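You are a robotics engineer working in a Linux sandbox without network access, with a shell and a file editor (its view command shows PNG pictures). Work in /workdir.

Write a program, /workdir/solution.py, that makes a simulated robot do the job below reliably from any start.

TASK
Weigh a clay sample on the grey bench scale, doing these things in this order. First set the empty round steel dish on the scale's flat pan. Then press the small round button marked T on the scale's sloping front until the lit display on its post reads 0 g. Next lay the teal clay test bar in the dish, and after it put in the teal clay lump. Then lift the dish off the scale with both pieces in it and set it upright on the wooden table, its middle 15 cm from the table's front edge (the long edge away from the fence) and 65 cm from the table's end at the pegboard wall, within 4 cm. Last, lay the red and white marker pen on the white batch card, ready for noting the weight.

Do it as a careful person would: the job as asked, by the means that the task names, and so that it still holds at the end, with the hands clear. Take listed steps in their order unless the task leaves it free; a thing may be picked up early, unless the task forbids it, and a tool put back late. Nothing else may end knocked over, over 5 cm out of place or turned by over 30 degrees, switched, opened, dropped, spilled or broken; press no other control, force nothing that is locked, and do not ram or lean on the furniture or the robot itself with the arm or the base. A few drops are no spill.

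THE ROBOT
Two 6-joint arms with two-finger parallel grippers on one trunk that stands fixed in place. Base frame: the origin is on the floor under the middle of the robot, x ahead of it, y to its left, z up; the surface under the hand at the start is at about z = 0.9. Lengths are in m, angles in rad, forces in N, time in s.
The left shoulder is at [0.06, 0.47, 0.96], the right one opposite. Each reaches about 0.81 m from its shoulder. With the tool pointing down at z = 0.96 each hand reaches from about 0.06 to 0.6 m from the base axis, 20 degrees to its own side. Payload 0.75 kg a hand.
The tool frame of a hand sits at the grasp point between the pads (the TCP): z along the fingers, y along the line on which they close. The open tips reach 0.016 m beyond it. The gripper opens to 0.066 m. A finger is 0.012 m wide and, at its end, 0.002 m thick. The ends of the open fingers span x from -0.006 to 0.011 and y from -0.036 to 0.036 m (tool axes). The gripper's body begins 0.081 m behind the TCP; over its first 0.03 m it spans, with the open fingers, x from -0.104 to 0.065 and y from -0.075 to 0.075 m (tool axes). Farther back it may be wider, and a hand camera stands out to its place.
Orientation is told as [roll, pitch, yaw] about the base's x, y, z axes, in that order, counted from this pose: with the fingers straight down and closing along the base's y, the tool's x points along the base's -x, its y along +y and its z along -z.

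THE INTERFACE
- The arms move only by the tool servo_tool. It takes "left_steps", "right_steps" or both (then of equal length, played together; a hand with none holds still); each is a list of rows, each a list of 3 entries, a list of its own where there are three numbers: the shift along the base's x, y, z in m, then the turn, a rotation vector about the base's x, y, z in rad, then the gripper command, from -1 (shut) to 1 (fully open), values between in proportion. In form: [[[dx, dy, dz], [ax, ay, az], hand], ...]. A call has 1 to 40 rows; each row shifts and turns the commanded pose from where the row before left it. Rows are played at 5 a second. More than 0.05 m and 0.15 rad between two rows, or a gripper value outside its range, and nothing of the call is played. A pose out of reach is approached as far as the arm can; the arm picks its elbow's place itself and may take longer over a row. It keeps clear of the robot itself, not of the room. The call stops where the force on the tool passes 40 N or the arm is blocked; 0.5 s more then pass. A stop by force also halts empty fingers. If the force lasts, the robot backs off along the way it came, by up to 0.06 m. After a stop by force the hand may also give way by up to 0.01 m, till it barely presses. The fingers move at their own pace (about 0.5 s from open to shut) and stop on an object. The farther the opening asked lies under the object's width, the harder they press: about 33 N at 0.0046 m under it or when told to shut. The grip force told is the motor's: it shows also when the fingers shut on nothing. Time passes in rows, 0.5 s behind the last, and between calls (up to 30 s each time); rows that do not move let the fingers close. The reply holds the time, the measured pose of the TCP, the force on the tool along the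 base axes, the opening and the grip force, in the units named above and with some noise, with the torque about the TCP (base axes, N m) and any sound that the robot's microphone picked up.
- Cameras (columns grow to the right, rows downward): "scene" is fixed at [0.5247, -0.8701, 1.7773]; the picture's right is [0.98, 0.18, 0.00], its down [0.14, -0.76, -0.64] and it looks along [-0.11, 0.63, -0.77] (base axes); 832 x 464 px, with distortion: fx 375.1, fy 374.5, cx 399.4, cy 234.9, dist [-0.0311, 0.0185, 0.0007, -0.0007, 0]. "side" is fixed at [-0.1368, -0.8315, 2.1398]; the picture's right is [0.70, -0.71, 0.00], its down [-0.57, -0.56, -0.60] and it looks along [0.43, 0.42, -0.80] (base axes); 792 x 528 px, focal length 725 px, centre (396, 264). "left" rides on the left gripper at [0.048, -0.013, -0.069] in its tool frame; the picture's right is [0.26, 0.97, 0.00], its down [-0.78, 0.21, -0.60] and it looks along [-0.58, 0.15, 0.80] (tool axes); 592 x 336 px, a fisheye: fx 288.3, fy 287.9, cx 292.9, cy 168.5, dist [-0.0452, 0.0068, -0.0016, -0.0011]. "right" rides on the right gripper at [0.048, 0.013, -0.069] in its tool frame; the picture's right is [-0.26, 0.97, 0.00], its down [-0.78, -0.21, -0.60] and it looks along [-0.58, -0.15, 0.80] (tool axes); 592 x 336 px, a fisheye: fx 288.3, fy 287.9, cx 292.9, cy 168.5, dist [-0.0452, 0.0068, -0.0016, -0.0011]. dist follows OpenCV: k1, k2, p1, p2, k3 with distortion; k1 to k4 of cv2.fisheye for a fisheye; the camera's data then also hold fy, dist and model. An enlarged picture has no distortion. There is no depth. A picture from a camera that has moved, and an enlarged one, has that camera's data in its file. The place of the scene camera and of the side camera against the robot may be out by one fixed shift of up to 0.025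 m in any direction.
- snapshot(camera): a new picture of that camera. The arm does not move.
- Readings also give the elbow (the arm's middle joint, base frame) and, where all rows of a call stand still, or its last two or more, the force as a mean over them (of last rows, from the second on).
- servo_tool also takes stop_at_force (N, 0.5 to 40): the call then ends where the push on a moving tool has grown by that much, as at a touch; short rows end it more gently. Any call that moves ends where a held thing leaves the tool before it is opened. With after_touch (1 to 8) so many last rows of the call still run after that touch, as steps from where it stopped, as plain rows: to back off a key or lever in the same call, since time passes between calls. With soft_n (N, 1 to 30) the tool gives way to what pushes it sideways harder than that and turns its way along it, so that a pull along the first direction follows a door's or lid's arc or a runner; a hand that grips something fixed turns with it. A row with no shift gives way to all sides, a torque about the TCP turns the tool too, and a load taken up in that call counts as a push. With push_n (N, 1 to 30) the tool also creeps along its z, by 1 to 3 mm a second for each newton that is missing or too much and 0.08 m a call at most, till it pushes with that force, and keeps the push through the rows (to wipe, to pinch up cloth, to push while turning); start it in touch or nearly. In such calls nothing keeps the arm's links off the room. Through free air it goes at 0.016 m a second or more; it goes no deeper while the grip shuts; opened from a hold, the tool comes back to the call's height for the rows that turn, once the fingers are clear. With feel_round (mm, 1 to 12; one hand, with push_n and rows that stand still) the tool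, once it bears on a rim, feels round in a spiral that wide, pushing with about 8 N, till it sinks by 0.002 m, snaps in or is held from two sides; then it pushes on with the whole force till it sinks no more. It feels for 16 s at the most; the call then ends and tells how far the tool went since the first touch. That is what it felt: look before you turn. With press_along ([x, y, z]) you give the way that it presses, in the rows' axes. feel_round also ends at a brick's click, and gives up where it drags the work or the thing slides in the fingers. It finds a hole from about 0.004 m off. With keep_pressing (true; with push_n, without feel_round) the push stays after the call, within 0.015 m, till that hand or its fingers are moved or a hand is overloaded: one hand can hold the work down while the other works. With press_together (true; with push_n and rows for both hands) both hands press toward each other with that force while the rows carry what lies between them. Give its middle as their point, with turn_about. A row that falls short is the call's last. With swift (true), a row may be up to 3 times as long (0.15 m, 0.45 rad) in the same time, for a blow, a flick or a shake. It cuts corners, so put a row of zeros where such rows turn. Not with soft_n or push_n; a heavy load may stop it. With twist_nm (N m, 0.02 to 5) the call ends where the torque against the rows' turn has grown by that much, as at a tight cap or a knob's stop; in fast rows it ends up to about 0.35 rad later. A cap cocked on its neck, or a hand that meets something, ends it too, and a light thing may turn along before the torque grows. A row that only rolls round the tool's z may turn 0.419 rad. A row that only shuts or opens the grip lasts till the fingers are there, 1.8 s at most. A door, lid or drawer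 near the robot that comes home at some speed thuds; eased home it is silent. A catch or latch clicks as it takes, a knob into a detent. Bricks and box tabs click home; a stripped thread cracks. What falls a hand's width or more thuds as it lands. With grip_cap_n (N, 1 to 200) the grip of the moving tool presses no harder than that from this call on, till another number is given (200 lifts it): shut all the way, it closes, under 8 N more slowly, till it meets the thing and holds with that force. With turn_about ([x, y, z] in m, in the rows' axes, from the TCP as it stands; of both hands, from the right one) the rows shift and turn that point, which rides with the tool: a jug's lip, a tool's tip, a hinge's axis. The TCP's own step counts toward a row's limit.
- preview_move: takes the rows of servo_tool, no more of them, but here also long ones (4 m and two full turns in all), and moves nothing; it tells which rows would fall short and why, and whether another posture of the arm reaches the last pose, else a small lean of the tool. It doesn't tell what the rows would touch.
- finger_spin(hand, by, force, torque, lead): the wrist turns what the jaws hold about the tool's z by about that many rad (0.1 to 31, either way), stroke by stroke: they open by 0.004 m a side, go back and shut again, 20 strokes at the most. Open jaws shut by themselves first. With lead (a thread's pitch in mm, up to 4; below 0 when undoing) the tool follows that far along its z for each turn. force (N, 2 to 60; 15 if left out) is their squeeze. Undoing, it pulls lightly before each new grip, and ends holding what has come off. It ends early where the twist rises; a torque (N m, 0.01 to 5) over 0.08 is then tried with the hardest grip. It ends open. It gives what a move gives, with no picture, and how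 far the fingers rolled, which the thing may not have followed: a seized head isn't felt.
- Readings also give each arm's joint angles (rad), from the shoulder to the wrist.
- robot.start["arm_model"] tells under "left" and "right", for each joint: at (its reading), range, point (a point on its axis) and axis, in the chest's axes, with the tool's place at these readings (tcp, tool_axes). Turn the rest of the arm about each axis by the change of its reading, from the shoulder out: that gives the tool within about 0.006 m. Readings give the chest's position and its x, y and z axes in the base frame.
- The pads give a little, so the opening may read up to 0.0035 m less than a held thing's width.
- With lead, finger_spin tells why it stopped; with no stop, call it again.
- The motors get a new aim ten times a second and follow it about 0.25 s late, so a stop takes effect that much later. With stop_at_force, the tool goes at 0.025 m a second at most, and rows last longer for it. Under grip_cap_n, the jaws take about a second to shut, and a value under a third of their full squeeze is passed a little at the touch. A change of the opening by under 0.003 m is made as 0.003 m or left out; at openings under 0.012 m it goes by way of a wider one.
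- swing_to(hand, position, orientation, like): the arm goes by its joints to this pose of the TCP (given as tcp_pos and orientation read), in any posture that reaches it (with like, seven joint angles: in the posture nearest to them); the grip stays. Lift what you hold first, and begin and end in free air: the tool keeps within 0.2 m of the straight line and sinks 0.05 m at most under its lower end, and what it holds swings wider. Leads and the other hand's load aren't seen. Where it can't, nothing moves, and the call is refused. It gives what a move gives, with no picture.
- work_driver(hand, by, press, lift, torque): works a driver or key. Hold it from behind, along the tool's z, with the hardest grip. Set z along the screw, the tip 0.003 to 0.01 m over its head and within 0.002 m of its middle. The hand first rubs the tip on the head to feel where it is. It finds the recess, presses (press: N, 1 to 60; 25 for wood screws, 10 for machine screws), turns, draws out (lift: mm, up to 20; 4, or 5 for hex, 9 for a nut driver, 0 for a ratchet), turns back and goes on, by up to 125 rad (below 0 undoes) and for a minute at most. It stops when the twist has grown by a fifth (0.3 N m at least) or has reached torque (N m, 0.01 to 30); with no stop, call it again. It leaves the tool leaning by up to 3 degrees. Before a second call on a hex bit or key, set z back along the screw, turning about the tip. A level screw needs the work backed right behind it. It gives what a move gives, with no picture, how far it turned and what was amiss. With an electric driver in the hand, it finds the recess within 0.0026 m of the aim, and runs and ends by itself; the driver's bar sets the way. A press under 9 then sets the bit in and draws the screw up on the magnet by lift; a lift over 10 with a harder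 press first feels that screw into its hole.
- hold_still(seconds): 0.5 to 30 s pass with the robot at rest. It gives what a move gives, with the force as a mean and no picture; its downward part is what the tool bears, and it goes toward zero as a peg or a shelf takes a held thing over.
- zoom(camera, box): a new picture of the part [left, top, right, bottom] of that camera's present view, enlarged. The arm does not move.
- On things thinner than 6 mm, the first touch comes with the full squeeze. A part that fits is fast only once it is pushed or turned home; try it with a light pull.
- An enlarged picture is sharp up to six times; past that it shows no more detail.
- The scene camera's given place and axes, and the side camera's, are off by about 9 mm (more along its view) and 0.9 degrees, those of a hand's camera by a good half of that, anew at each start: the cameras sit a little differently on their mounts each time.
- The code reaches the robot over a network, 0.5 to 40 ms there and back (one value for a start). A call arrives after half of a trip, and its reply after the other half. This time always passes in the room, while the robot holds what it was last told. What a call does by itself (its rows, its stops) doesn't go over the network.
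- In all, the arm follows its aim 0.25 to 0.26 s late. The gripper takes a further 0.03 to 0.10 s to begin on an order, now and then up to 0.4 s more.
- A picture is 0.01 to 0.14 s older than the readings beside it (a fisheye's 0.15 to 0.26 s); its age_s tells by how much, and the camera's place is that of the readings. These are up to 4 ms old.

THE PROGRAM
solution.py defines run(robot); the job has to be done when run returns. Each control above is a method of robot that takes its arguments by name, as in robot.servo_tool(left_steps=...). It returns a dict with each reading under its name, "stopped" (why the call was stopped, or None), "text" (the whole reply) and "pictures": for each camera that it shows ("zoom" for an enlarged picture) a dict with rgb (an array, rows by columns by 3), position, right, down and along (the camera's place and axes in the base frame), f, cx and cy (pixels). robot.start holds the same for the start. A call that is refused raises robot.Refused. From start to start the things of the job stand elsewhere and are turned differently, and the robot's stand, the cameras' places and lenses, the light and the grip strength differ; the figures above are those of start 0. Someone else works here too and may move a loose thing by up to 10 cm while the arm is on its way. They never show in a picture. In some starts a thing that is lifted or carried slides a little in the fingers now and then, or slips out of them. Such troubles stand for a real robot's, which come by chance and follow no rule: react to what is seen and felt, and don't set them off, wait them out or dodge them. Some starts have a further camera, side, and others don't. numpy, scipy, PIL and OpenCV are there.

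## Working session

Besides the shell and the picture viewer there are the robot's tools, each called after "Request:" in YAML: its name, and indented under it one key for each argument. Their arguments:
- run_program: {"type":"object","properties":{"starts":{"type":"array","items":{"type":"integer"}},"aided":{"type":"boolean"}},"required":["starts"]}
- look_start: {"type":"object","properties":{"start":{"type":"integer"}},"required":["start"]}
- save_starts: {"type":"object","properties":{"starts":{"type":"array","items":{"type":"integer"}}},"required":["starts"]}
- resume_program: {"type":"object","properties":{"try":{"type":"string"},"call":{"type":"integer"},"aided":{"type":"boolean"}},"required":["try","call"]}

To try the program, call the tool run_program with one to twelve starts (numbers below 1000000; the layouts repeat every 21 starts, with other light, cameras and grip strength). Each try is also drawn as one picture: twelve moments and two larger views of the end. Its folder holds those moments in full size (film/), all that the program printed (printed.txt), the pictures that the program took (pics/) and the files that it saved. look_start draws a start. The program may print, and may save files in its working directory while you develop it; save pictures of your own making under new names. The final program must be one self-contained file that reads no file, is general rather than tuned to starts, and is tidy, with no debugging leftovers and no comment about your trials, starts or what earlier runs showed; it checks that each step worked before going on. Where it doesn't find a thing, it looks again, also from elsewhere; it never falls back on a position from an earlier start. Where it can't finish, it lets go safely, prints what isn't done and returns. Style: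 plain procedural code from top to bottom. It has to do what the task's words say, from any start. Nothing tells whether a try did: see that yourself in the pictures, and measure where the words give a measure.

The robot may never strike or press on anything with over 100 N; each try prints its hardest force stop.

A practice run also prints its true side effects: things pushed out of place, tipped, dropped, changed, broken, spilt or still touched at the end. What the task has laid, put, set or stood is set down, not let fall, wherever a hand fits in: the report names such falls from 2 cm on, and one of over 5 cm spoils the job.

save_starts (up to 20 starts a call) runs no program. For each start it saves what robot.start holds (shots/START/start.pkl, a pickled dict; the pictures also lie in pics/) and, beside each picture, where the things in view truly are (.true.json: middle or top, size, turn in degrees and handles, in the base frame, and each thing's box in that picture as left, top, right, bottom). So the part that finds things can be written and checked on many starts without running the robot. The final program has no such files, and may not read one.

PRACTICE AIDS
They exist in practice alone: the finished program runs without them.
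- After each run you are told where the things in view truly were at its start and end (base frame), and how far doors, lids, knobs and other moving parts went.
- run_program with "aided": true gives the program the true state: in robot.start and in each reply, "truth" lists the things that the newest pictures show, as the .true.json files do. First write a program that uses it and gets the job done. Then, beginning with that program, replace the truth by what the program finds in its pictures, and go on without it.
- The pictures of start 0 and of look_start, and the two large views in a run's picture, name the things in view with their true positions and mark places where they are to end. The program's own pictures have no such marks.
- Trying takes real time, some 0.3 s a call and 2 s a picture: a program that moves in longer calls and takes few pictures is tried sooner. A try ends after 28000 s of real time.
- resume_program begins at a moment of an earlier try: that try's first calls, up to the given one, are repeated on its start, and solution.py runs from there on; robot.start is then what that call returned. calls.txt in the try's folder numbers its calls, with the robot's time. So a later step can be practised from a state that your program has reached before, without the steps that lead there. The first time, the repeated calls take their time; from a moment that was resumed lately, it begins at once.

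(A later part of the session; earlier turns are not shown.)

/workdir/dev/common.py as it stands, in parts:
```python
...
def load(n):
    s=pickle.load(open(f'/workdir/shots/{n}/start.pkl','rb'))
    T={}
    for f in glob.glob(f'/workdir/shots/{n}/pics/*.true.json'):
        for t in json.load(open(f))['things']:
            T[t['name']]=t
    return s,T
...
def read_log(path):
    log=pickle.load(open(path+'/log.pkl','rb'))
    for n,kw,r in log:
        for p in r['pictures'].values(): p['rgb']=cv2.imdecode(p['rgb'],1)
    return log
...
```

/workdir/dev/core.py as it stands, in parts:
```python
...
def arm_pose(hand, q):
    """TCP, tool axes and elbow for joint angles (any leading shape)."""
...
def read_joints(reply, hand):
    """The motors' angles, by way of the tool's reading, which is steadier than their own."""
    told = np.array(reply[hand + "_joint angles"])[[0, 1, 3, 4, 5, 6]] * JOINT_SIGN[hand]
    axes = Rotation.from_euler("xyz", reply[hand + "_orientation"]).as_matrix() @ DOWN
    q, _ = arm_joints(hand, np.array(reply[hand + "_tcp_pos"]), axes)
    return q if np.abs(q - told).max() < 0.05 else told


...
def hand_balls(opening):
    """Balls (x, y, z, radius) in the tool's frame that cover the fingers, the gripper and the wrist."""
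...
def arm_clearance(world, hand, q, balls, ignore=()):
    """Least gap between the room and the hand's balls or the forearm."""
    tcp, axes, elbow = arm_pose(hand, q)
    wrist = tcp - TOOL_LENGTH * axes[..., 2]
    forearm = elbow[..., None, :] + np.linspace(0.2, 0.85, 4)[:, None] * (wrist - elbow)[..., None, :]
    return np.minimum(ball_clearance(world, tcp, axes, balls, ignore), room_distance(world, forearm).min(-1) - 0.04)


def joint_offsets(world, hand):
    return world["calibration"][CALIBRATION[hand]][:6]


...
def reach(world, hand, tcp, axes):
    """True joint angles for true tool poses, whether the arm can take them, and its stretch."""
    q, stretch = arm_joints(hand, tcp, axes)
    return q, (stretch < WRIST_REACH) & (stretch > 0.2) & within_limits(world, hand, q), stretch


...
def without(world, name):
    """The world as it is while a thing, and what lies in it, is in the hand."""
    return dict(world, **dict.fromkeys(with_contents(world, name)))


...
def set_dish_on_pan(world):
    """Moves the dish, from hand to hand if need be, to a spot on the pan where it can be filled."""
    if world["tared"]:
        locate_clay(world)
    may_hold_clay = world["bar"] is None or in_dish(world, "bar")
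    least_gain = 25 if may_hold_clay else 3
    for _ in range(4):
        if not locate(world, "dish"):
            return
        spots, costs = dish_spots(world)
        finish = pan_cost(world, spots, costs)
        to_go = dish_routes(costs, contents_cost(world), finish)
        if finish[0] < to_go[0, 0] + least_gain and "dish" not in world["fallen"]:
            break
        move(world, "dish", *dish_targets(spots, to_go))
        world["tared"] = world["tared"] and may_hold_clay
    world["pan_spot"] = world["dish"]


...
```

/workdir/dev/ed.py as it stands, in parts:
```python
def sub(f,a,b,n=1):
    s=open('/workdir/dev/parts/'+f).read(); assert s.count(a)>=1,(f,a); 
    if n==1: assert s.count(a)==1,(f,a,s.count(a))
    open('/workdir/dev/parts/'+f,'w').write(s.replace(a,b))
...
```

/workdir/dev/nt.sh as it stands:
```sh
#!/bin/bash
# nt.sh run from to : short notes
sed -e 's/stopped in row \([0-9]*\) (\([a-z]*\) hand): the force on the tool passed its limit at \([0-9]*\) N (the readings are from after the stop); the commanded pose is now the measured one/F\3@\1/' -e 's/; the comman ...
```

Request:
run_program:
  starts: [7010,7011,7009,7]
  aided: true

```text
start 7010: the program ran to its end; ended at 998 s after 531 calls; force stops 0; side effects: none; picture: runs/036_start7010/film.png
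truly, at the start (base frame, m): steel parts dish middle [0.755, 0.325, 0.921], turned -173.0 degrees; bench scale pan top [0.621, -0.06, 1.005], turned -90.0 degrees; bench scale tare button middle [0.457, -0.12, 0.964], slid to -0.0 (shut 0.0, open 0.002); clay test bar middle [0.581, -0.398, 0.912], turned -79.0 degrees; clay lump middle [0.543, -0.275, 0.909], turned -104.0 degrees; marker pen middle [0.7, -0.5, 0.909], turned -110.0 degrees; batch card middle [0.805, -0.32, 0.901], turned 128.0 degrees; bench scale middle [0.601, -0.06, 1.11], turned -90.0 degrees
truly, at the end (base frame, m): steel parts dish middle [0.42, 0.23, 0.921], turned -122.0 degrees; bench scale pan top [0.621, -0.06, 1.005], turned -90.0 degrees; bench scale tare button middle [0.457, -0.12, 0.964], slid to -0.0 (shut 0.0, open 0.002); clay test bar middle [0.426, 0.241, 0.926], turned -20.0 degrees; clay lump middle [0.414, 0.206, 0.923], turned -91.0 degrees; side table top [0.635, 0.08, 0.9], turned -90.0 degrees; marker pen middle [0.789, -0.312, 0.912], turned -173.0 degrees; batch card middle [0.807, -0.32, 0.901], turned 128.0 degrees
truly, parts that move: bench scale tare button slides from 0 (shut) to 2 (open) mm: -0 at the start, -0 to 2 on the way, -0 at the end
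The job is done.

start 7011: the program ran to its end; ended at 988 s after 502 calls; force stops 0; side effects: none; picture: runs/036_start7011/film.png
truly, at the start (base frame, m): steel parts dish middle [0.729, 0.332, 0.921], turned -103.0 degrees; bench scale pan top [0.584, -0.01, 1.005], turned -90.0 degrees; bench scale tare button middle [0.42, -0.07, 0.964], slid to -0.0 (shut 0.0, open 0.002); clay test bar middle [0.576, -0.234, 0.912], turned -124.0 degrees; clay lump middle [0.481, -0.243, 0.909], turned -54.0 degrees; marker pen middle [0.473, -0.388, 0.909], turned -116.0 degrees; batch card middle [0.756, -0.345, 0.901], turned -86.0 degrees; bench scale middle [0.564, -0.01, 1.11], turned -90.0 degrees
truly, at the end (base frame, m): steel parts dish middle [0.371, 0.279, 0.921], turned -60.0 degrees; bench scale pan top [0.584, -0.01, 1.005], turned -90.0 degrees; bench scale tare button middle [0.42, -0.07, 0.964], slid to -0.0 (shut 0.0, open 0.002); clay test bar middle [0.374, 0.287, 0.926], turned -54.0 degrees; clay lump middle [0.34, 0.252, 0.923], turned -37.0 degrees; marker pen middle [0.754, -0.343, 0.911], turned -160.0 degrees; batch card middle [0.747, -0.345, 0.901], turned -86.0 degrees
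truly, parts that move: bench scale tare button slides from 0 (shut) to 2 (open) mm: -0 at the start, -0 to 2 on the way, -0 at the end
The job is done.

start 7009: the program ran to its end; ended at 992 s after 526 calls; force stops 0; side effects: none; picture: runs/036_start7009/film.png
truly, at the start (base frame, m): steel parts dish middle [0.761, 0.229, 0.921], turned 98.0 degrees; bench scale pan top [0.61, -0.041, 1.005], turned -90.0 degrees; bench scale tare button middle [0.446, -0.101, 0.964], slid to -0.0 (shut 0.0, open 0.002); clay test bar middle [0.641, -0.386, 0.912], turned -163.0 degrees; clay lump middle [0.428, -0.275, 0.909], turned 13.0 degrees; side table top [0.685, 0.13, 0.9], turned -90.0 degrees; marker pen middle [0.528, -0.473, 0.909], turned -77.0 degrees; batch card middle [0.795, -0.373, 0.901], turned -174.0 degrees; bench scale middle [0.59, -0.041, 1.11], turned -90.0 degrees
truly, at the end (base frame, m): steel parts dish middle [0.466, 0.27, 0.921], turned 109.0 degrees; bench scale pan top [0.61, -0.041, 1.005], turned -90.0 degrees; bench scale tare button middle [0.446, -0.101, 0.964], slid to -0.0 (shut 0.0, open 0.002); clay test bar middle [0.475, 0.269, 0.926], turned -85.0 degrees; clay lump middle [0.433, 0.261, 0.923], turned 38.0 degrees; side table top [0.685, 0.13, 0.9], turned -90.0 degrees; marker pen middle [0.778, -0.372, 0.911], turned -9.0 degrees; batch card middle [0.796, -0.372, 0.901], turned -174.0 degrees
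truly, parts that move: bench scale tare button slides from 0 (shut) to 2 (open) mm: -0 at the start, -0 to 2 on the way, -0 at the end
The job is done.

start 7: the program ran to its end; ended at 1011 s after 520 calls; force stops 2, the hardest at 40 N; side effects: none; picture: runs/036_start7/film.png
truly, at the start (base frame, m): steel parts dish middle [0.744, 0.254, 0.921], turned -81.0 degrees; bench scale pan top [0.614, -0.01, 1.005], turned -90.0 degrees; bench scale tare button middle [0.45, -0.07, 0.964], slid to -0.0 (shut 0.0, open 0.002); clay test bar middle [0.585, -0.237, 0.912], turned -107.0 degrees; clay lump middle [0.487, -0.372, 0.909], turned 180.0 degrees; marker pen middle [0.587, -0.465, 0.909], turned 1.0 degrees; batch card middle [0.771, -0.359, 0.901], turned 140.0 degrees; bench scale middle [0.594, -0.01, 1.11], turned -90.0 degrees
truly, at the end (base frame, m): steel parts dish middle [0.363, 0.278, 0.921], turned -72.0 degrees; bench scale pan top [0.614, -0.01, 1.005], turned -90.0 degrees; bench scale tare button middle [0.45, -0.07, 0.964], slid to -0.0 (shut 0.0, open 0.002); clay test bar middle [0.38, 0.277, 0.926], turned -94.0 degrees; clay lump middle [0.33, 0.272, 0.923], turned -136.0 degrees; side table top [0.585, 0.13, 0.9], turned -90.0 degrees; marker pen middle [0.749, -0.364, 0.911], turned 6.0 degrees; batch card middle [0.763, -0.363, 0.901], turned 140.0 degrees
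truly, parts that move: bench scale tare button slides from 0 (shut) to 2 (open) mm: -0 at the start, -0 to 2 on the way, -0 at the end
The job is done.
```

```bash
cd /workdir/dev; for s in 7010 7011 7009 7; do echo == $s; grep "FAKE\|STEP\|pan_cost\|choose_move\|STOPPED\|display" ../runs/036_start$s/notes.txt | sed -e 's/ tcp \[[^]]*\]//' -e 's/ \+/ /g' -e 's/(from [0-9]*)//' | cut -c1-170; done
```

```text
== 7010
 85 421s pan_cost  here inf best 16.1
 85 421s choose_move  dish left tilt 33 roll 1 stretch 0.567/0.326 from [0.7562 0.3351 0.9 0.7854 0. ] to [0.359 0.187 0.9 0.7854 0. ]
 95 471s pan_cost  here inf best 16.1
 95 472s choose_move  dish left tilt 47 roll 1 stretch 0.590/0.579 from [0.8104 0.3259 0.9 0.5236 0. ] to [ 0.5829 -0.0282 1.005 0. 0. ]
126 622s pan_cost  here 19.0 best 16.1
126 622s STEP set the dish on the pan tared False
142 711s display_reads_zero  True
142 712s FAKE SHIFT set the display to 0 g (np.float64(38.843749689180825), array([ 0.6229, -0.023 , 1.005 ]))
142 712s choose_move  dish right tilt 47 roll 0 stretch 0.549/0.575 from [ 0.5777 -0.0269 1.005 2.8798 0. ] to [ 0.6229 -0.023 1.005 3.1416 0. ]
179 867s FAKE DONE [ 0.6292 -0.0316 1.005 ]
179 867s STEP set the display to 0 g tared True
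194 915s pan_cost  here 71.6 best 16.2
194 915s choose_move  dish right tilt 47 roll 0 stretch 0.575/0.492 from [ 0.6293 -0.0307 1.005 3.1416 0. ] to [ 0.5835 -0.1282 1.005 2.8798 0. ]
225 980s pan_cost  here 16.9 best 16.2
225 980s STEP set the dish on the pan tared False
244 1067s display_reads_zero  True
244 1067s STEP set the display to 0 g tared True
250 1096s choose_move  bar right tilt 43 roll 1 stretch 0.567/0.568 from [ 0.5871 -0.3914 0.9125 1.765 0. ] to [ 0.6052 -0.128 1.031 7.3304 0. ]
283 1258s FAKE SHIFT lay the bar in the dish (np.float64(39.61463078344003), array([ 0.6533, -0.0828, 1.005 ]))
283 1258s choose_move  dish right tilt 47 roll 0 stretch 0.503/0.569 from [ 0.5939 -0.1247 1.005 1.309 0. ] to [ 0.6533 -0.0828 1.005 1.309 0. ]
318 1340s FAKE DONE [ 0.6588 -0.0755 1.005 ]
318 1340s STEP lay the bar in the dish tared True
336 1371s pan_cost  here 71.9 best 17.6
336 1371s choose_move  dish right tilt 47 roll 1 stretch 0.573/0.500 from [ 0.6586 -0.0754 1.005 1.309 0. ] to [ 0.5835 -0.1282 1.005 1.5708 0. ]
367 1423s pan_cost  here 17.4 best 17.2
367 1424s STEP set the dish on the pan tared True
373 1434s choose_move  lump right tilt 27 roll 0 stretch 0.520/0.578 from [ 0.5494 -0.2698 0.909 1.5708 0. ] to [ 0.5569 -0.1275 1.0275 0.2618 0. ]
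410 1517s STEP put the lump in the dish tared True
413 1522s choose_move  dish right tilt 40 roll 0 stretch 0.540/0.564 from [ 0.5835 -0.127 1.005 2.3562 0. ] to [0.359 0.187 0.9 3.4034 0. ]
450 1589s STEP set the dish on the table tared True
454 1606s choose_move  dish left tilt 19 roll 1 stretch 0.398/0.424 from [0.3587 0.1842 0.9 1.8326 0. ] to [0.419 0.232 0.9 2.0944 0. ]
483 1662s STEP set the dish on the table tared True
490 1684s choose_move  pen right tilt 43 roll 0 stretch 0.585/0.579 from [ 0.7101 -0.4926 0.9123 7.5225 -0.2967] to [ 0.794 -0.3033 0.911 6.4343 0. ]
526 1762s STEP lay the pen on the card tared True
== 7011
 70 382s pan_cost  here inf best 13.0
 70 383s choose_move  dish left tilt 40 roll 1 stretch 0.531/0.571 from [0.7331 0.339 0.9 0.7854 0. ] to [ 0.5462 -0.0287 1.005 0. 0. ]
108 519s pan_cost  here 13.6 best 13.0
108 519s STEP set the dish on the pan tared False
130 618s display_reads_zero  True
130 619s FAKE SHIFT set the display to 0 g (np.float64(39.927865987994295), array([0.5862, 0.0263, 1.005 ]))
130 619s choose_move  dish left tilt 47 roll 0 stretch 0.563/0.551 from [ 0.552 -0.0291 1.005 0. 0. ] to [0.5862 0.0263 1.005 0. 0. ]
163 755s FAKE DONE [0.589 0.0223 1.005 ]
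163 755s STEP set the display to 0 g tared True
183 852s pan_cost  here 66.1 best 13.0
183 853s choose_move  dish left tilt 47 roll 0 stretch 0.555/0.559 from [0.59 0.023 1.005 0. 0. ] to [ 0.5462 -0.0287 1.005 0. 0. ]
218 956s pan_cost  here 13.3 best 13.0
218 956s STEP set the dish on the pan tared False
238 1029s display_reads_zero  True
238 1029s STEP set the display to 0 g tared True
244 1067s choose_move  bar right tilt 43 roll 0 stretch 0.474/0.572 from [ 0.5816 -0.2299 0.9125 0.9681 0. ] to [ 0.5617 -0.0375 1.031 7.0686 0. ]
281 1252s FAKE SHIFT lay the bar in the dish (np.float64(39.927865987994295), array([0.5862, 0.0263, 1.005 ]))
281 1252s choose_move  dish left tilt 47 roll 0 stretch 0.564/0.551 from [ 0.5538 -0.0294 1.005 0. 0. ] to [0.5862 0.0263 1.005 0. 0. ]
313 1332s FAKE DONE [0.5863 0.0251 1.005 ]
313 1332s STEP lay the bar in the dish tared True
333 1378s pan_cost  here 66.0 best 26.9
333 1378s choose_move  dish left tilt 47 roll 0 stretch 0.552/0.572 from [0.587 0.0248 1.005 1.5708 0. ] to [ 0.5462 -0.0537 1.005 1.5708 0. ]
368 1438s pan_cost  here 31.8 best 31.6
368 1438s STEP set the dish on the pan tared True
375 1460s choose_move  lump right tilt 43 roll 0 stretch 0.557/0.566 from [ 0.4862 -0.2405 0.909 2.4086 0. ] to [ 0.5123 -0.0404 1.0495 1.309 0. ]
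414 1544s STEP put the lump in the dish tared True
417 1550s choose_move  dish left tilt 47 roll 1 stretch 0.577/0.351 from [ 0.5492 -0.0558 1.005 0. 0. ] to [0.371 0.283 0.9 1.309 0. ]
455 1621s STEP set the dish on the table tared True
462 1644s choose_move  pen right tilt 43 roll 0 stretch 0.373/0.573 from [ 0.4802 -0.3857 0.909 7.406 0. ] to [ 0.7634 -0.341 0.911 6.6169 0. ]
497 1720s STEP lay the pen on the card tared True
== 7009
 71 373s pan_cost  here inf best 18.1
 71 373s choose_move  dish left tilt 47 roll 0 stretch 0.569/0.581 from [0.7615 0.2255 0.9 2.0944 0. ] to [ 0.5717 -0.0428 1.005 1.5708 0. ]
101 482s pan_cost  here 17.8 best 17.8
101 482s STEP set the dish on the pan tared False
120 574s display_reads_zero  True
120 575s FAKE SHIFT set the display to 0 g (np.float64(39.1796637169829), array([ 0.6118, -0.0129, 1.005 ]))
120 575s choose_move  dish right tilt 47 roll 0 stretch 0.531/0.573 from [ 0.569 -0.0468 1.005 2.8798 0. ] to [ 0.6118 -0.0129 1.005 3.1416 0. ]
149 705s FAKE DONE [ 0.6139 -0.0154 1.005 ]
149 705s STEP set the display to 0 g tared True
164 764s pan_cost  here 71.5 best 18.3
164 765s choose_move  dish right tilt 47 roll 0 stretch 0.573/0.535 from [ 0.6145 -0.0154 1.005 3.1416 0. ] to [ 0.5717 -0.0428 1.005 2.8798 0. ]
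201 911s pan_cost  here 18.3 best 18.3
201 911s STEP set the dish on the pan tared False
220 953s display_reads_zero  True
220 953s STEP set the display to 0 g tared True
226 969s choose_move  bar right tilt 43 roll 0 stretch 0.451/0.580 from [ 0.6399 -0.3867 0.9125 0.3006 0. ] to [ 0.5826 -0.0499 1.031 7.3304 0. ]
266 1170s FAKE SHIFT lay the bar in the dish (np.float64(39.69128665629276), array([ 0.6417, -0.073 , 1.005 ]))
266 1170s choose_move  dish right tilt 47 roll 0 stretch 0.535/0.565 from [ 0.5771 -0.0432 1.005 1.309 0. ] to [ 0.6417 -0.073 1.005 1.309 0. ]
303 1304s FAKE DONE [ 0.6465 -0.0715 1.005 ]
303 1304s STEP lay the bar in the dish tared True
321 1337s pan_cost  here 73.2 best 38.8
321 1337s choose_move  dish right tilt 47 roll 0 stretch 0.569/0.497 from [ 0.6459 -0.0716 1.005 1.309 0. ] to [ 0.5716 -0.1178 1.005 1.5708 0. ]
355 1402s pan_cost  here 35.7 best 33.8
355 1402s STEP set the dish on the pan tared True
361 1414s choose_move  lump right tilt 36 roll 0 stretch 0.321/0.555 from [ 0.4284 -0.2771 0.909 0.3665 0. ] to [ 0.5362 -0.1082 1.0495 0.2618 0. ]
397 1485s STEP put the lump in the dish tared True
400 1491s choose_move  dish right tilt 40 roll 0 stretch 0.552/0.562 from [ 0.575 -0.1122 1.005 0.7854 0. ] to [ 0.5718 -0.0178 1.005 1.5708 0. ]
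430 1552s STEP set the dish on the table tared True
433 1558s choose_move  dish left tilt 47 roll 0 stretch 0.566/0.351 from [ 0.5728 -0.0171 1.005 1.5708 0. ] to [0.47 0.277 0.9 1.309 0. ]
464 1614s STEP set the dish on the table tared True
471 1631s choose_move  pen right tilt 43 roll 0 stretch 0.471/0.579 from [ 0.529 -0.474 0.909 4.9342 0. ] to [ 0.777 -0.3766 0.911 0.1154 0. ]
479 1647s STEP lay the pen on the card tared True
489 1681s choose_move  pen right tilt 43 roll 1 stretch 0.536/0.567 from [ 0.6056 -0.4767 0.909 4.9701 0. ] to [ 0.7769 -0.377 0.911 6.1367 0. ]
521 1772s STEP lay the pen on the card tared True
== 7
 71 365s pan_cost  here inf best 16.3
 71 366s choose_move  dish left tilt 47 roll 1 stretch 0.552/0.582 from [0.7494 0.2512 0.9 0.5236 0. ] to [ 0.5768 -0.0386 1.005 0. 0. ]
105 502s pan_cost  here 18.3 best 16.3
105 502s STEP set the dish on the pan tared False
125 605s display_reads_zero  True
125 606s FAKE SHIFT set the display to 0 g (np.float64(38.76409951434991), array([0.6175, 0.0159, 1.005 ]))
125 606s choose_move  dish left tilt 47 roll 1 stretch 0.577/0.575 from [ 0.577 -0.031 1.005 0. 0. ] to [0.6175 0.0159 1.005 0. 0. ]
135 663s FAKE DONE None
135 663s STEP set the display to 0 g tared True
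156 759s pan_cost  here 66.5 best 16.3
156 760s choose_move  dish left tilt 47 roll 0 stretch 0.536/0.582 from [0.5904 0.0598 1.005 1.5708 0. ] to [ 0.5768 -0.0386 1.005 1.5708 0. ]
190 901s pan_cost  here 16.1 best 16.1
190 901s STEP set the dish on the pan tared False
210 952s display_reads_zero  True
210 952s STEP set the display to 0 g tared True
216 970s choose_move  bar right tilt 43 roll 1 stretch 0.493/0.577 from [ 0.5847 -0.243 0.9125 1.2394 0. ] to [ 0.5807 -0.0438 1.031 7.3304 0. ]
248 1125s FAKE SHIFT lay the bar in the dish (np.float64(39.439100251922746), array([ 0.6318, -0.0443, 1.005 ]))
248 1125s choose_move  dish right tilt 47 roll 0 stretch 0.539/0.573 from [ 0.5775 -0.0379 1.005 1.309 0. ] to [ 0.6318 -0.0443 1.005 1.309 0. ]
282 1266s FAKE DONE [ 0.6329 -0.0437 1.005 ]
282 1266s STEP lay the bar in the dish tared True
297 1310s pan_cost  here 71.3 best 36.5
297 1310s choose_move  dish right tilt 47 roll 0 stretch 0.574/0.508 from [ 0.6317 -0.0433 1.005 1.309 0. ] to [ 0.5762 -0.0886 1.005 1.309 0. ]
311 1336s STOPPED stopped in row 10 (right hand): the force on the tool passed its limit at 40 N (the readings are from after the stop); the commanded pose is now the mea
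312 1338s STOPPED stopped in row 7 (right hand): the force on the tool passed its limit at 40 N (the readings are from after the stop); the commanded pose is now the meas
326 1372s pan_cost  here 41.6 best 41.1
326 1372s STEP set the dish on the pan tared True
332 1386s choose_move  lump right tilt 0 roll 0 stretch 0.467/0.484 from [ 0.4865 -0.378 0.909 0.1047 0. ] to [ 0.301 -0.0841 0.909 0.2618 0. ]
361 1447s STEP put the lump in the dish tared True
367 1463s choose_move  lump right tilt 43 roll 0 stretch 0.375/0.560 from [ 0.3034 -0.0852 0.909 0.3142 0. ] to [ 0.5405 -0.0691 1.0495 0.2618 0. ]
404 1545s STEP put the lump in the dish tared True
407 1552s choose_move  dish right tilt 19 roll 1 stretch 0.570/0.492 from [ 0.5749 -0.0886 1.005 2.0944 0. ] to [0.311 0.0759 0.9 2.618 0. ]
438 1605s STEP set the dish on the table tared True
442 1623s choose_move  dish left tilt 19 roll 0 stretch 0.375/0.302 from [0.3094 0.0766 0.9 0.2618 0. ] to [0.371 0.277 0.9 0.5236 0. ]
474 1683s STEP set the dish on the table tared True
481 1704s choose_move  pen right tilt 36 roll 0 stretch 0.409/0.578 from [ 0.5855 -0.4698 0.909 0. 0. ] to [ 0.7506 -0.3612 0.911 6.375 0. ]
515 1776s STEP lay the pen on the card tared True
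```

```bash
cd /workdir/dev; ./nt.sh 036_start7 297 326 "XXXX"; cat > t88.py <<'E'
from common import *
import core as C
log=read_log('/workdir/runs/036_start7'); W=pickle.load(open('/workdir/runs/036_start7/worlds.pkl','rb'))
w=[x for x in W if x[0]<=297][-1][3]
for n in range(306,316):
    fn,kw,r=log[n]
    q=C.read_joints(r,'right')+C.joint_offsets(w,'right'); tcp,axes,_=C.arm_pose('right',q)
    rows=kw.get('right_steps',[])
    t=[x for x in r.get('truth',[]) or [] if 'dish' in x['name']]
    print(n,fn,len(rows),np.round(tcp,3),'stretch %.3f'%C.reach(w,'right',tcp,axes)[2],'F',np.round(r['right_force'],1),'w %.4f'%r['right_width'],'clear %.3f'%C.arm_clearance(C.without(w,'dish'),'right',q,C.hand_balls(0.004),['pan']),r.get('heard'),t and (t[0]['centre'],t[0].get('tilt')))
E
python t88.py
```

```text
297  find (from 297) lump [ 0.4869 -0.3779 0.909 0.2094] err mm [-0.1 -5.9] yaw 12
297  pan_cost (from 297) here 71.3 best 36.5
297  choose_move (from 297) dish right tilt 47 roll 0 tcp [0.0017 0.0698 0.0328] stretch 0.574/0.508 from [ 0.6317 -0.0433 1.005 1.309 0. ] to [ 0.576
298  set_fingers (from 297) 0.030 -> 0.0300 force 0.1
300  travel (from 298) True off mm [-1. 1.9 6.2] force [2.2 2.1 7.7]
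306  find (from 306) dish [ 0.6297 -0.0481 1.005 ] err mm [ -1.3 -12.1]
306  has_moved (from 302) ('dish', False)
307  settle (from 306) None off mm [-0.3 -0.2 -0.8] force [-4.6 -4.5 1.3]
309  settle (from 308) None off mm [-0.4 0.9 -0.7] force [-21.3 -16.2 -3.9]
310  set_fingers (from 309) 0.000 -> 0.0030 force 33.0
311  STOPPED F40@10
312  STOPPED F40@7
312  settle (from 311) F40@7 off mm [ 7.4 5.5 -54. ] force [-1.5 -1.2 -1. ]
313  set_fingers (from 312) 0.000 -> 0.0032 force 33.2
314  travel (from 313) True off mm [ 6.5 2.8 -24. ] force [22.5 17.1 3. ]
315  settle (from 314) None off mm [-0.5 0.1 -0.3] force [22.3 16.8 1.4]
317  settle (from 315) None off mm [-3.4 -2.2 11.8] force [-8. -4.4 -5.6]
318  press_on (from 317) None way [-0. -0. -1.] push 5 tcp [ 0.5053 -0.0703 1.0378] force [-1.5 0.7 4.1] width 0.0028
319  press_on (from 318) None way [-0. -0. -1.] push 5 tcp [ 0.5057 -0.0699 1.0373] force [-3.9 -1.2 0.7] width 0.0028
319  set_down (from 314) True z over -0.0005
320  set_fingers (from 319) 0.026 -> 0.0258 force 0.1
322  settle (from 321) None off mm [ 2.7 -0.2 -1. ] force [ 3.5 2.6 -6.4]
323  set_fingers (from 322) 0.066 -> 0.0660 force 0.1
324  travel (from 323) True off mm [-4.9 -1.5 24.1] force [-23.1 -11.5 -16.7]
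326  find (from 326) dish [ 0.5772 -0.0877 1.005 ] err mm [ 5.2 -5.7]
326  find (from 326) bar [ 0.5705 -0.0972 1.031 0.855 ] err mm [-0.5 -8.2] yaw -2
326  pan_cost (from 326) here 41.6 best 41.1
326  STEP set the dish on the pan tared TrueTraceback (most recent call last):
  File "/workdir/dev/t88.py", line 7, in <module>
    q=C.read_joints(r,'right')+C.joint_offsets(w,'right'); tcp,axes,_=C.arm_pose('right',q)
      ~~~~~~~~~~~~~^^^^^^^^^^^
  File "/workdir/dev/core.py", line 105, in read_joints
    told = np.array(reply[hand + "_joint angles"])[[0, 1, 3, 4, 5, 6]] * JOINT_SIGN[hand]
                    ~~~~~^^^^^^^^^^^^^^^^^^^^^^^^
KeyError: 'right_joint angles'
```

```bash
cd /workdir/dev; sed -i 's/range(306,316)/range(307,316)/' t88.py; python t88.py
```

```text
307 servo_tool 5 [ 0.542 -0.031  1.082] stretch 0.572 F [-4.6 -4.5  1.3] w 0.0300 clear 0.074 None ([0.631, -0.036, 1.026], 0)
308 servo_tool 6 [ 0.558 -0.025  1.046] stretch 0.573 F [-19.9 -13.1  -5. ] w 0.0300 clear 0.037 None ([0.631, -0.036, 1.026], 0)
309 servo_tool 3 [ 0.564 -0.023  1.037] stretch 0.574 F [-21.3 -16.2  -3.9] w 0.0300 clear 0.029 None ([0.631, -0.036, 1.026], 0)
310 servo_tool 1 [ 0.566 -0.023  1.038] stretch 0.574 F [-6.  -4.3  2.3] w 0.0030 clear 0.030 None ([0.629, -0.037, 1.027], 2)
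311 servo_tool 10 [ 0.544 -0.03   1.046] stretch 0.573 F [-0.6 -0.1 -0.8] w 0.0032 clear 0.038 None ([0.606, -0.046, 1.029], 4)
312 servo_tool 7 [ 0.542 -0.031  1.049] stretch 0.573 F [-1.5 -1.2 -1. ] w 0.0032 clear 0.041 None ([0.605, -0.047, 1.032], 4)
313 servo_tool 1 [ 0.542 -0.031  1.049] stretch 0.573 F [-1.7 -1.3 -1.1] w 0.0032 clear 0.040 None ([0.605, -0.047, 1.032], 4)
314 servo_tool 7 [ 0.505 -0.063  1.079] stretch 0.535 F [22.5 17.1  3. ] w 0.0032 clear 0.070 None ([0.569, -0.078, 1.063], 2)
315 servo_tool 5 [ 0.498 -0.066  1.078] stretch 0.521 F [22.3 16.8  1.4] w 0.0032 clear 0.069 None ([0.563, -0.079, 1.064], 2)
```

```bash
cd /workdir/dev; python - <<'E'
from ed import *
sub('90_job.py','least_gain = 25 if may_hold_clay else 3','least_gain = 12 if may_hold_clay else 3')
E
./build.sh; python lint.py core.py; cp core.py ../solution.py; cp core.py final_v3.py; grep -n "def set_dish_on_pan" -A22 ../solution.py
```

```text
unused top: []
lambdas [312, 325, 326, 330, 378, 962, 1201, 1846, 478, 920, 925, 960]
1895:def set_dish_on_pan(world):
1896-    """Moves the dish, from hand to hand if need be, to a spot on the pan where it can be filled."""
1897-    if world["tared"]:
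1898-        locate_clay(world)
1899-    may_hold_clay = world["bar"] is None or in_dish(world, "bar")
1900-    least_gain = 12 if may_hold_clay else 3
1901-    for _ in range(4):
1902-        if not locate(world, "dish"):
1903-            return
1904-        spots, costs = dish_spots(world)
1905-        finish = pan_cost(world, spots, costs)
1906-        to_go = dish_routes(costs, contents_cost(world), finish)
1907-        if finish[0] < to_go[0, 0] + least_gain and "dish" not in world["fallen"]:
1908-            break
1909-        move(world, "dish", *dish_targets(spots, to_go))
1910-        world["tared"] = world["tared"] and may_hold_clay
1911-    world["pan_spot"] = world["dish"]
1912-
1913-
1914-def work_on(world, step):
1915-    if step == DISH_ON_PAN:
1916-        set_dish_on_pan(world)
1917-    elif step == ZERO:
```

Request:
run_program:
  starts: [8001,8002,8003,8004,8005,8006,8007,8008,8009,8010,8011,8012]

```text
start 8001: the program ran to its end; ended at 601 s after 280 calls; force stops 0; side effects: none; picture: runs/037_start8001/film.png
truly, at the start (base frame, m): steel parts dish middle [0.535, 0.077, 0.921], turned -141.0 degrees; bench scale pan top [0.479, -0.26, 1.005], turned -90.0 degrees; bench scale tare button middle [0.315, -0.32, 0.964], slid to -0.0 (shut 0.0, open 0.002); clay test bar middle [0.602, -0.519, 0.912], turned 53.0 degrees; clay lump middle [0.363, -0.608, 0.909], turned -121.0 degrees; side table top [0.635, -0.12, 0.9], turned -90.0 degrees; marker pen middle [0.551, -0.62, 0.909], turned 166.0 degrees; batch card middle [0.693, -0.532, 0.901], turned 83.0 degrees; bench scale middle [0.459, -0.26, 1.11], turned -90.0 degrees
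truly, at the end (base frame, m): steel parts dish middle [0.419, 0.029, 0.921], turned -101.0 degrees; bench scale pan top [0.479, -0.26, 1.005], turned -90.0 degrees; bench scale tare button middle [0.315, -0.32, 0.964], slid to -0.0 (shut 0.0, open 0.002); clay test bar middle [0.423, 0.039, 0.926], turned 162.0 degrees; clay lump middle [0.406, -0.004, 0.923], turned 45.0 degrees; side table top [0.635, -0.12, 0.9], turned -90.0 degrees; marker pen middle [0.695, -0.527, 0.911], turned -172.0 degrees; batch card middle [0.692, -0.531, 0.901], turned 83.0 degrees; bench scale middle [0.459, -0.26, 1.11], turned -90.0 degrees
truly, parts that move: bench scale tare button slides from 0 (shut) to 2 (open) mm: -0 at the start, -0 to 2 on the way, -0 at the end
The job is done.

start 8002: the program ran to its end; ended at 634 s after 315 calls; force stops 0; side effects: none; picture: runs/037_start8002/film.png
truly, at the start (base frame, m): steel parts dish middle [0.633, 0.264, 0.921], turned 0.0 degrees; bench scale pan top [0.542, -0.11, 1.005], turned -90.0 degrees; bench scale tare button middle [0.378, -0.17, 0.964], slid to -0.0 (shut 0.0, open 0.002); clay test bar middle [0.537, -0.373, 0.912], turned 30.0 degrees; clay lump middle [0.375, -0.33, 0.909], turned -136.0 degrees; side table top [0.585, 0.03, 0.9], turned -90.0 degrees; marker pen middle [0.45, -0.507, 0.909], turned 99.0 degrees; batch card middle [0.789, -0.434, 0.901], turned 18.0 degrees; bench scale middle [0.522, -0.11, 1.11], turned -90.0 degrees
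truly, at the end (base frame, m): steel parts dish middle [0.376, 0.181, 0.921], turned 6.0 degrees; bench scale pan top [0.542, -0.11, 1.005], turned -90.0 degrees; bench scale tare button middle [0.378, -0.17, 0.964], slid to -0.0 (shut 0.0, open 0.002); clay test bar middle [0.372, 0.184, 0.926], turned -107.0 degrees; clay lump middle [0.407, 0.165, 0.923], turned -58.0 degrees; side table top [0.585, 0.03, 0.9], turned -90.0 degrees; marker pen middle [0.769, -0.436, 0.911], turned -175.0 degrees; batch card middle [0.779, -0.432, 0.901], turned 18.0 degrees
truly, parts that move: bench scale tare button slides from 0 (shut) to 2 (open) mm: -0 at the start, -0 to 2 on the way, -0 at the end
The job is done.

start 8003: the program ran to its end; ended at 670 s after 309 calls; force stops 0; side effects: none; picture: runs/037_start8003/film.png
truly, at the start (base frame, m): steel parts dish middle [0.551, 0.144, 0.921], turned -172.0 degrees; bench scale pan top [0.51, -0.218, 1.005], turned -90.0 degrees; bench scale tare button middle [0.346, -0.278, 0.964], slid to -0.0 (shut 0.0, open 0.002); clay test bar middle [0.574, -0.45, 0.912], turned 168.0 degrees; clay lump middle [0.37, -0.484, 0.909], turned -175.0 degrees; marker pen middle [0.41, -0.57, 0.909], turned -178.0 degrees; batch card middle [0.726, -0.532, 0.901], turned 44.0 degrees; bench scale middle [0.49, -0.218, 1.11], turned -90.0 degrees
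truly, at the end (base frame, m): steel parts dish middle [0.366, 0.189, 0.921], turned 128.0 degrees; bench scale pan top [0.51, -0.218, 1.005], turned -90.0 degrees; bench scale tare button middle [0.346, -0.278, 0.964], slid to -0.0 (shut 0.0, open 0.002); clay test bar middle [0.369, 0.195, 0.926], turned 180.0 degrees; clay lump middle [0.365, 0.157, 0.923], turned -117.0 degrees; side table top [0.585, 0.03, 0.9], turned -90.0 degrees; marker pen middle [0.724, -0.533, 0.911], turned 29.0 degrees; batch card middle [0.725, -0.532, 0.901], turned 44.0 degrees; bench scale middle [0.49, -0.218, 1.11], turned -90.0 degrees
truly, parts that move: bench scale tare button slides from 0 (shut) to 2 (open) mm: -0 at the start, -0 to 2 on the way, -0 at the end
The job is done.

start 8004: the program ran to its end; ended at 602 s after 283 calls; force stops 0; side effects: none; picture: runs/037_start8004/film.png
truly, at the start (base frame, m): steel parts dish middle [0.656, 0.272, 0.921], turned -168.0 degrees; bench scale pan top [0.51, -0.114, 1.005], turned -90.0 degrees; bench scale tare button middle [0.346, -0.174, 0.964], slid to -0.0 (shut 0.0, open 0.002); clay test bar middle [0.548, -0.368, 0.912], turned -95.0 degrees; clay lump middle [0.47, -0.329, 0.909], turned -86.0 degrees; side table top [0.585, 0.13, 0.9], turned -90.0 degrees; marker pen middle [0.416, -0.495, 0.909], turned 144.0 degrees; batch card middle [0.74, -0.409, 0.901], turned 147.0 degrees; bench scale middle [0.49, -0.114, 1.11], turned -90.0 degrees
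truly, at the end (base frame, m): steel parts dish middle [0.368, 0.282, 0.921], turned -125.0 degrees; bench scale pan top [0.51, -0.114, 1.005], turned -90.0 degrees; bench scale tare button middle [0.346, -0.174, 0.964], slid to -0.0 (shut 0.0, open 0.002); clay test bar middle [0.372, 0.295, 0.926], turned -46.0 degrees; clay lump middle [0.359, 0.256, 0.923], turned -114.0 degrees; side table top [0.585, 0.13, 0.9], turned -90.0 degrees; marker pen middle [0.735, -0.408, 0.911], turned 163.0 degrees; batch card middle [0.735, -0.409, 0.901], turned 147.0 degrees
truly, parts that move: bench scale tare button slides from 0 (shut) to 2 (open) mm: -0 at the start, -0 to 2 on the way, -0 at the end
The job is done.

start 8005: the program ran to its end; ended at 780 s after 403 calls; force stops 0; side effects: none; picture: runs/037_start8005/film.png
truly, at the start (base frame, m): steel parts dish middle [0.734, 0.309, 0.921], turned 155.0 degrees; bench scale pan top [0.671, -0.06, 1.005], turned -90.0 degrees; bench scale tare button middle [0.507, -0.12, 0.964], slid to -0.0 (shut 0.0, open 0.002); clay test bar middle [0.668, -0.298, 0.912], turned 164.0 degrees; clay lump middle [0.525, -0.34, 0.909], turned 64.0 degrees; marker pen middle [0.59, -0.515, 0.909], turned 19.0 degrees; batch card middle [0.806, -0.381, 0.901], turned 27.0 degrees; bench scale middle [0.651, -0.06, 1.11], turned -90.0 degrees
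truly, at the end (base frame, m): steel parts dish middle [0.421, 0.229, 0.921], turned 122.0 degrees; bench scale pan top [0.671, -0.06, 1.005], turned -90.0 degrees; bench scale tare button middle [0.507, -0.12, 0.964], slid to -0.0 (shut 0.0, open 0.002); clay test bar middle [0.407, 0.235, 0.926], turned -127.0 degrees; clay lump middle [0.451, 0.209, 0.923], turned 62.0 degrees; side table top [0.635, 0.08, 0.9], turned -90.0 degrees; marker pen middle [0.775, -0.399, 0.911], turned 11.0 degrees; batch card middle [0.805, -0.381, 0.901], turned 27.0 degrees
truly, parts that move: bench scale tare button slides from 0 (shut) to 2 (open) mm: -0 at the start, -0 to 2 on the way, -0 at the end
The job is done.

start 8006: the program ran to its end; ended at 647 s after 319 calls; force stops 0; side effects: none; picture: runs/037_start8006/film.png
truly, at the start (base frame, m): steel parts dish middle [0.656, 0.178, 0.921], turned 170.0 degrees; bench scale pan top [0.591, -0.16, 1.005], turned -90.0 degrees; bench scale tare button middle [0.427, -0.22, 0.964], slid to -0.0 (shut 0.0, open 0.002); clay test bar middle [0.642, -0.423, 0.912], turned -165.0 degrees; clay lump middle [0.471, -0.379, 0.909], turned 170.0 degrees; marker pen middle [0.644, -0.518, 0.909], turned -150.0 degrees; batch card middle [0.796, -0.438, 0.901], turned -90.0 degrees; bench scale middle [0.571, -0.16, 1.11], turned -90.0 degrees
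truly, at the end (base frame, m): steel parts dish middle [0.416, 0.131, 0.921], turned 146.0 degrees; bench scale pan top [0.591, -0.16, 1.005], turned -90.0 degrees; bench scale tare button middle [0.427, -0.22, 0.964], slid to -0.0 (shut 0.0, open 0.002); clay test bar middle [0.404, 0.124, 0.926], turned -68.0 degrees; clay lump middle [0.452, 0.137, 0.923], turned -167.0 degrees; side table top [0.635, -0.02, 0.9], turned -90.0 degrees; marker pen middle [0.787, -0.439, 0.911], turned -164.0 degrees; batch card middle [0.797, -0.44, 0.901], turned -91.0 degrees
truly, parts that move: bench scale tare button slides from 0 (shut) to 2 (open) mm: -0 at the start, -0 to 2 on the way, -0 at the end
The job is done.

start 8007: the program ran to its end; ended at 577 s after 288 calls; force stops 0; side effects: none; picture: runs/037_start8007/film.png
truly, at the start (base frame, m): steel parts dish middle [0.596, 0.263, 0.921], turned -21.0 degrees; bench scale pan top [0.56, -0.071, 1.005], turned -90.0 degrees; bench scale tare button middle [0.396, -0.131, 0.964], slid to -0.0 (shut 0.0, open 0.002); clay test bar middle [0.545, -0.352, 0.912], turned -11.0 degrees; clay lump middle [0.396, -0.327, 0.909], turned 83.0 degrees; side table top [0.635, 0.13, 0.9], turned -90.0 degrees; marker pen middle [0.492, -0.486, 0.909], turned -30.0 degrees; batch card middle [0.78, -0.333, 0.901], turned 86.0 degrees; bench scale middle [0.54, -0.071, 1.11], turned -90.0 degrees
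truly, at the end (base frame, m): steel parts dish middle [0.42, 0.282, 0.921], turned 34.0 degrees; bench scale pan top [0.56, -0.071, 1.005], turned -90.0 degrees; bench scale tare button middle [0.396, -0.131, 0.964], slid to -0.0 (shut 0.0, open 0.002); clay test bar middle [0.424, 0.283, 0.926], turned 134.0 degrees; clay lump middle [0.394, 0.258, 0.923], turned 58.0 degrees; side table top [0.635, 0.13, 0.9], turned -90.0 degrees; marker pen middle [0.769, -0.336, 0.911], turned 12.0 degrees; batch card middle [0.772, -0.334, 0.901], turned 86.0 degrees
truly, parts that move: bench scale tare button slides from 0 (shut) to 2 (open) mm: -0 at the start, -0 to 2 on the way, -0 at the end
The job is done.

start 8008: the program ran to its end; ended at 650 s after 318 calls; force stops 0; side effects: clay lump was let fall 2 cm into its place; picture: runs/037_start8008/film.png
truly, at the start (base frame, m): steel parts dish middle [0.744, 0.254, 0.921], turned -81.0 degrees; bench scale pan top [0.614, -0.01, 1.005], turned -90.0 degrees; bench scale tare button middle [0.45, -0.07, 0.964], slid to -0.0 (shut 0.0, open 0.002); clay test bar middle [0.585, -0.237, 0.912], turned -107.0 degrees; clay lump middle [0.487, -0.372, 0.909], turned 180.0 degrees; marker pen middle [0.587, -0.465, 0.909], turned 1.0 degrees; batch card middle [0.771, -0.359, 0.901], turned 140.0 degrees; bench scale middle [0.594, -0.01, 1.11], turned -90.0 degrees
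truly, at the end (base frame, m): steel parts dish middle [0.375, 0.287, 0.921], turned -28.0 degrees; bench scale pan top [0.614, -0.01, 1.005], turned -90.0 degrees; bench scale tare button middle [0.45, -0.07, 0.964], slid to -0.0 (shut 0.0, open 0.002); clay test bar middle [0.376, 0.279, 0.926], turned -91.0 degrees; clay lump middle [0.411, 0.271, 0.923], turned -88.0 degrees; side table top [0.585, 0.13, 0.9], turned -90.0 degrees; marker pen middle [0.755, -0.348, 0.911], turned 6.0 degrees; batch card middle [0.765, -0.36, 0.901], turned 141.0 degrees
truly, parts that move: bench scale tare button slides from 0 (shut) to 2 (open) mm: -0 at the start, -0 to 2 on the way, -0 at the end
The job is done.

start 8009: the program ran to its end; ended at 668 s after 352 calls; force stops 0; side effects: none; picture: runs/037_start8009/film.png
truly, at the start (base frame, m): steel parts dish middle [0.546, 0.269, 0.921], turned -113.0 degrees; bench scale pan top [0.51, -0.066, 1.005], turned -90.0 degrees; bench scale tare button middle [0.346, -0.126, 0.964], slid to -0.0 (shut 0.0, open 0.002); clay test bar middle [0.52, -0.296, 0.912], turned -90.0 degrees; clay lump middle [0.458, -0.293, 0.909], turned -26.0 degrees; side table top [0.585, 0.18, 0.9], turned -90.0 degrees; marker pen middle [0.559, -0.429, 0.909], turned -87.0 degrees; batch card middle [0.676, -0.337, 0.901], turned 73.0 degrees; bench scale middle [0.49, -0.066, 1.11], turned -90.0 degrees
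truly, at the end (base frame, m): steel parts dish middle [0.377, 0.332, 0.921], turned -139.0 degrees; bench scale pan top [0.51, -0.066, 1.005], turned -90.0 degrees; bench scale tare button middle [0.346, -0.126, 0.964], slid to -0.0 (shut 0.0, open 0.002); clay test bar middle [0.386, 0.332, 0.926], turned -116.0 degrees; clay lump middle [0.346, 0.34, 0.923], turned 161.0 degrees; side table top [0.585, 0.18, 0.9], turned -90.0 degrees; marker pen middle [0.668, -0.333, 0.91], turned -122.0 degrees; batch card middle [0.673, -0.333, 0.901], turned 73.0 degrees
truly, parts that move: bench scale tare button slides from 0 (shut) to 2 (open) mm: -0 at the start, -0 to 2 on the way, -0 at the end
The job is done.

start 8010: the program ran to its end; ended at 624 s after 323 calls; force stops 0; side effects: none; picture: runs/037_start8010/film.png
truly, at the start (base frame, m): steel parts dish middle [0.621, 0.269, 0.921], turned -90.0 degrees; bench scale pan top [0.51, -0.067, 1.005], turned -90.0 degrees; bench scale tare button middle [0.346, -0.127, 0.964], slid to -0.0 (shut 0.0, open 0.002); clay test bar middle [0.49, -0.288, 0.912], turned 131.0 degrees; clay lump middle [0.382, -0.298, 0.909], turned -40.0 degrees; marker pen middle [0.489, -0.516, 0.909], turned 34.0 degrees; batch card middle [0.643, -0.477, 0.901], turned -175.0 degrees; bench scale middle [0.49, -0.067, 1.11], turned -90.0 degrees
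truly, at the end (base frame, m): steel parts dish middle [0.372, 0.184, 0.921], turned -118.0 degrees; bench scale pan top [0.51, -0.067, 1.005], turned -90.0 degrees; bench scale tare button middle [0.346, -0.127, 0.964], slid to -0.0 (shut 0.0, open 0.002); clay test bar middle [0.37, 0.196, 0.926], turned -163.0 degrees; clay lump middle [0.366, 0.154, 0.923], turned -113.0 degrees; marker pen middle [0.644, -0.479, 0.912], turned 5.0 degrees; batch card middle [0.644, -0.481, 0.901], turned -175.0 degrees
truly, parts that move: bench scale tare button slides from 0 (shut) to 2 (open) mm: -0 at the start, -0 to 2 on the way, -0 at the end
The job is done.

start 8011: the program ran to its end; ended at 685 s after 339 calls; force stops 0; side effects: none; picture: runs/037_start8011/film.png
truly, at the start (base frame, m): steel parts dish middle [0.719, 0.363, 0.921], turned 167.0 degrees; bench scale pan top [0.568, -0.01, 1.005], turned -90.0 degrees; bench scale tare button middle [0.404, -0.07, 0.964], slid to -0.0 (shut 0.0, open 0.002); clay test bar middle [0.565, -0.288, 0.912], turned -14.0 degrees; clay lump middle [0.46, -0.226, 0.909], turned 57.0 degrees; side table top [0.585, 0.13, 0.9], turned -90.0 degrees; marker pen middle [0.556, -0.416, 0.909], turned -69.0 degrees; batch card middle [0.711, -0.318, 0.901], turned 104.0 degrees; bench scale middle [0.548, -0.01, 1.11], turned -90.0 degrees
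truly, at the end (base frame, m): steel parts dish middle [0.367, 0.276, 0.921], turned -180.0 degrees; bench scale pan top [0.568, -0.01, 1.005], turned -90.0 degrees; bench scale tare button middle [0.404, -0.07, 0.964], slid to -0.0 (shut 0.0, open 0.002); clay test bar middle [0.373, 0.277, 0.926], turned 103.0 degrees; clay lump middle [0.336, 0.265, 0.923], turned 9.0 degrees; side table top [0.585, 0.13, 0.9], turned -90.0 degrees; marker pen middle [0.712, -0.319, 0.911], turned -15.0 degrees; batch card middle [0.71, -0.316, 0.901], turned 105.0 degrees
truly, parts that move: bench scale tare button slides from 0 (shut) to 2 (open) mm: -0 at the start, -0 to 2 on the way, -0 at the end
The job is done.

start 8012: the program ran to its end; ended at 652 s after 329 calls; force stops 0; side effects: none; picture: runs/037_start8012/film.png
truly, at the start (base frame, m): steel parts dish middle [0.64, 0.155, 0.921], turned 30.0 degrees; bench scale pan top [0.56, -0.124, 1.005], turned -90.0 degrees; bench scale tare button middle [0.396, -0.184, 0.964], slid to -0.0 (shut 0.0, open 0.002); clay test bar middle [0.561, -0.367, 0.912], turned 158.0 degrees; clay lump middle [0.334, -0.329, 0.909], turned 32.0 degrees; side table top [0.635, 0.08, 0.9], turned -90.0 degrees; marker pen middle [0.69, -0.429, 0.909], turned -101.0 degrees; batch card middle [0.819, -0.416, 0.901], turned 122.0 degrees; bench scale middle [0.54, -0.124, 1.11], turned -90.0 degrees
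truly, at the end (base frame, m): steel parts dish middle [0.418, 0.226, 0.921], turned 39.0 degrees; bench scale pan top [0.56, -0.124, 1.005], turned -90.0 degrees; bench scale tare button middle [0.396, -0.184, 0.964], slid to -0.0 (shut 0.0, open 0.002); clay test bar middle [0.405, 0.234, 0.926], turned -120.0 degrees; clay lump middle [0.428, 0.194, 0.923], turned 111.0 degrees; side table top [0.635, 0.08, 0.9], turned -90.0 degrees; marker pen middle [0.804, -0.405, 0.912], turned -179.0 degrees; batch card middle [0.82, -0.416, 0.901], turned 122.0 degrees
truly, parts that move: bench scale tare button slides from 0 (shut) to 2 (open) mm: -0 at the start, -0 to 2 on the way, -0 at the end
The job is done.
```

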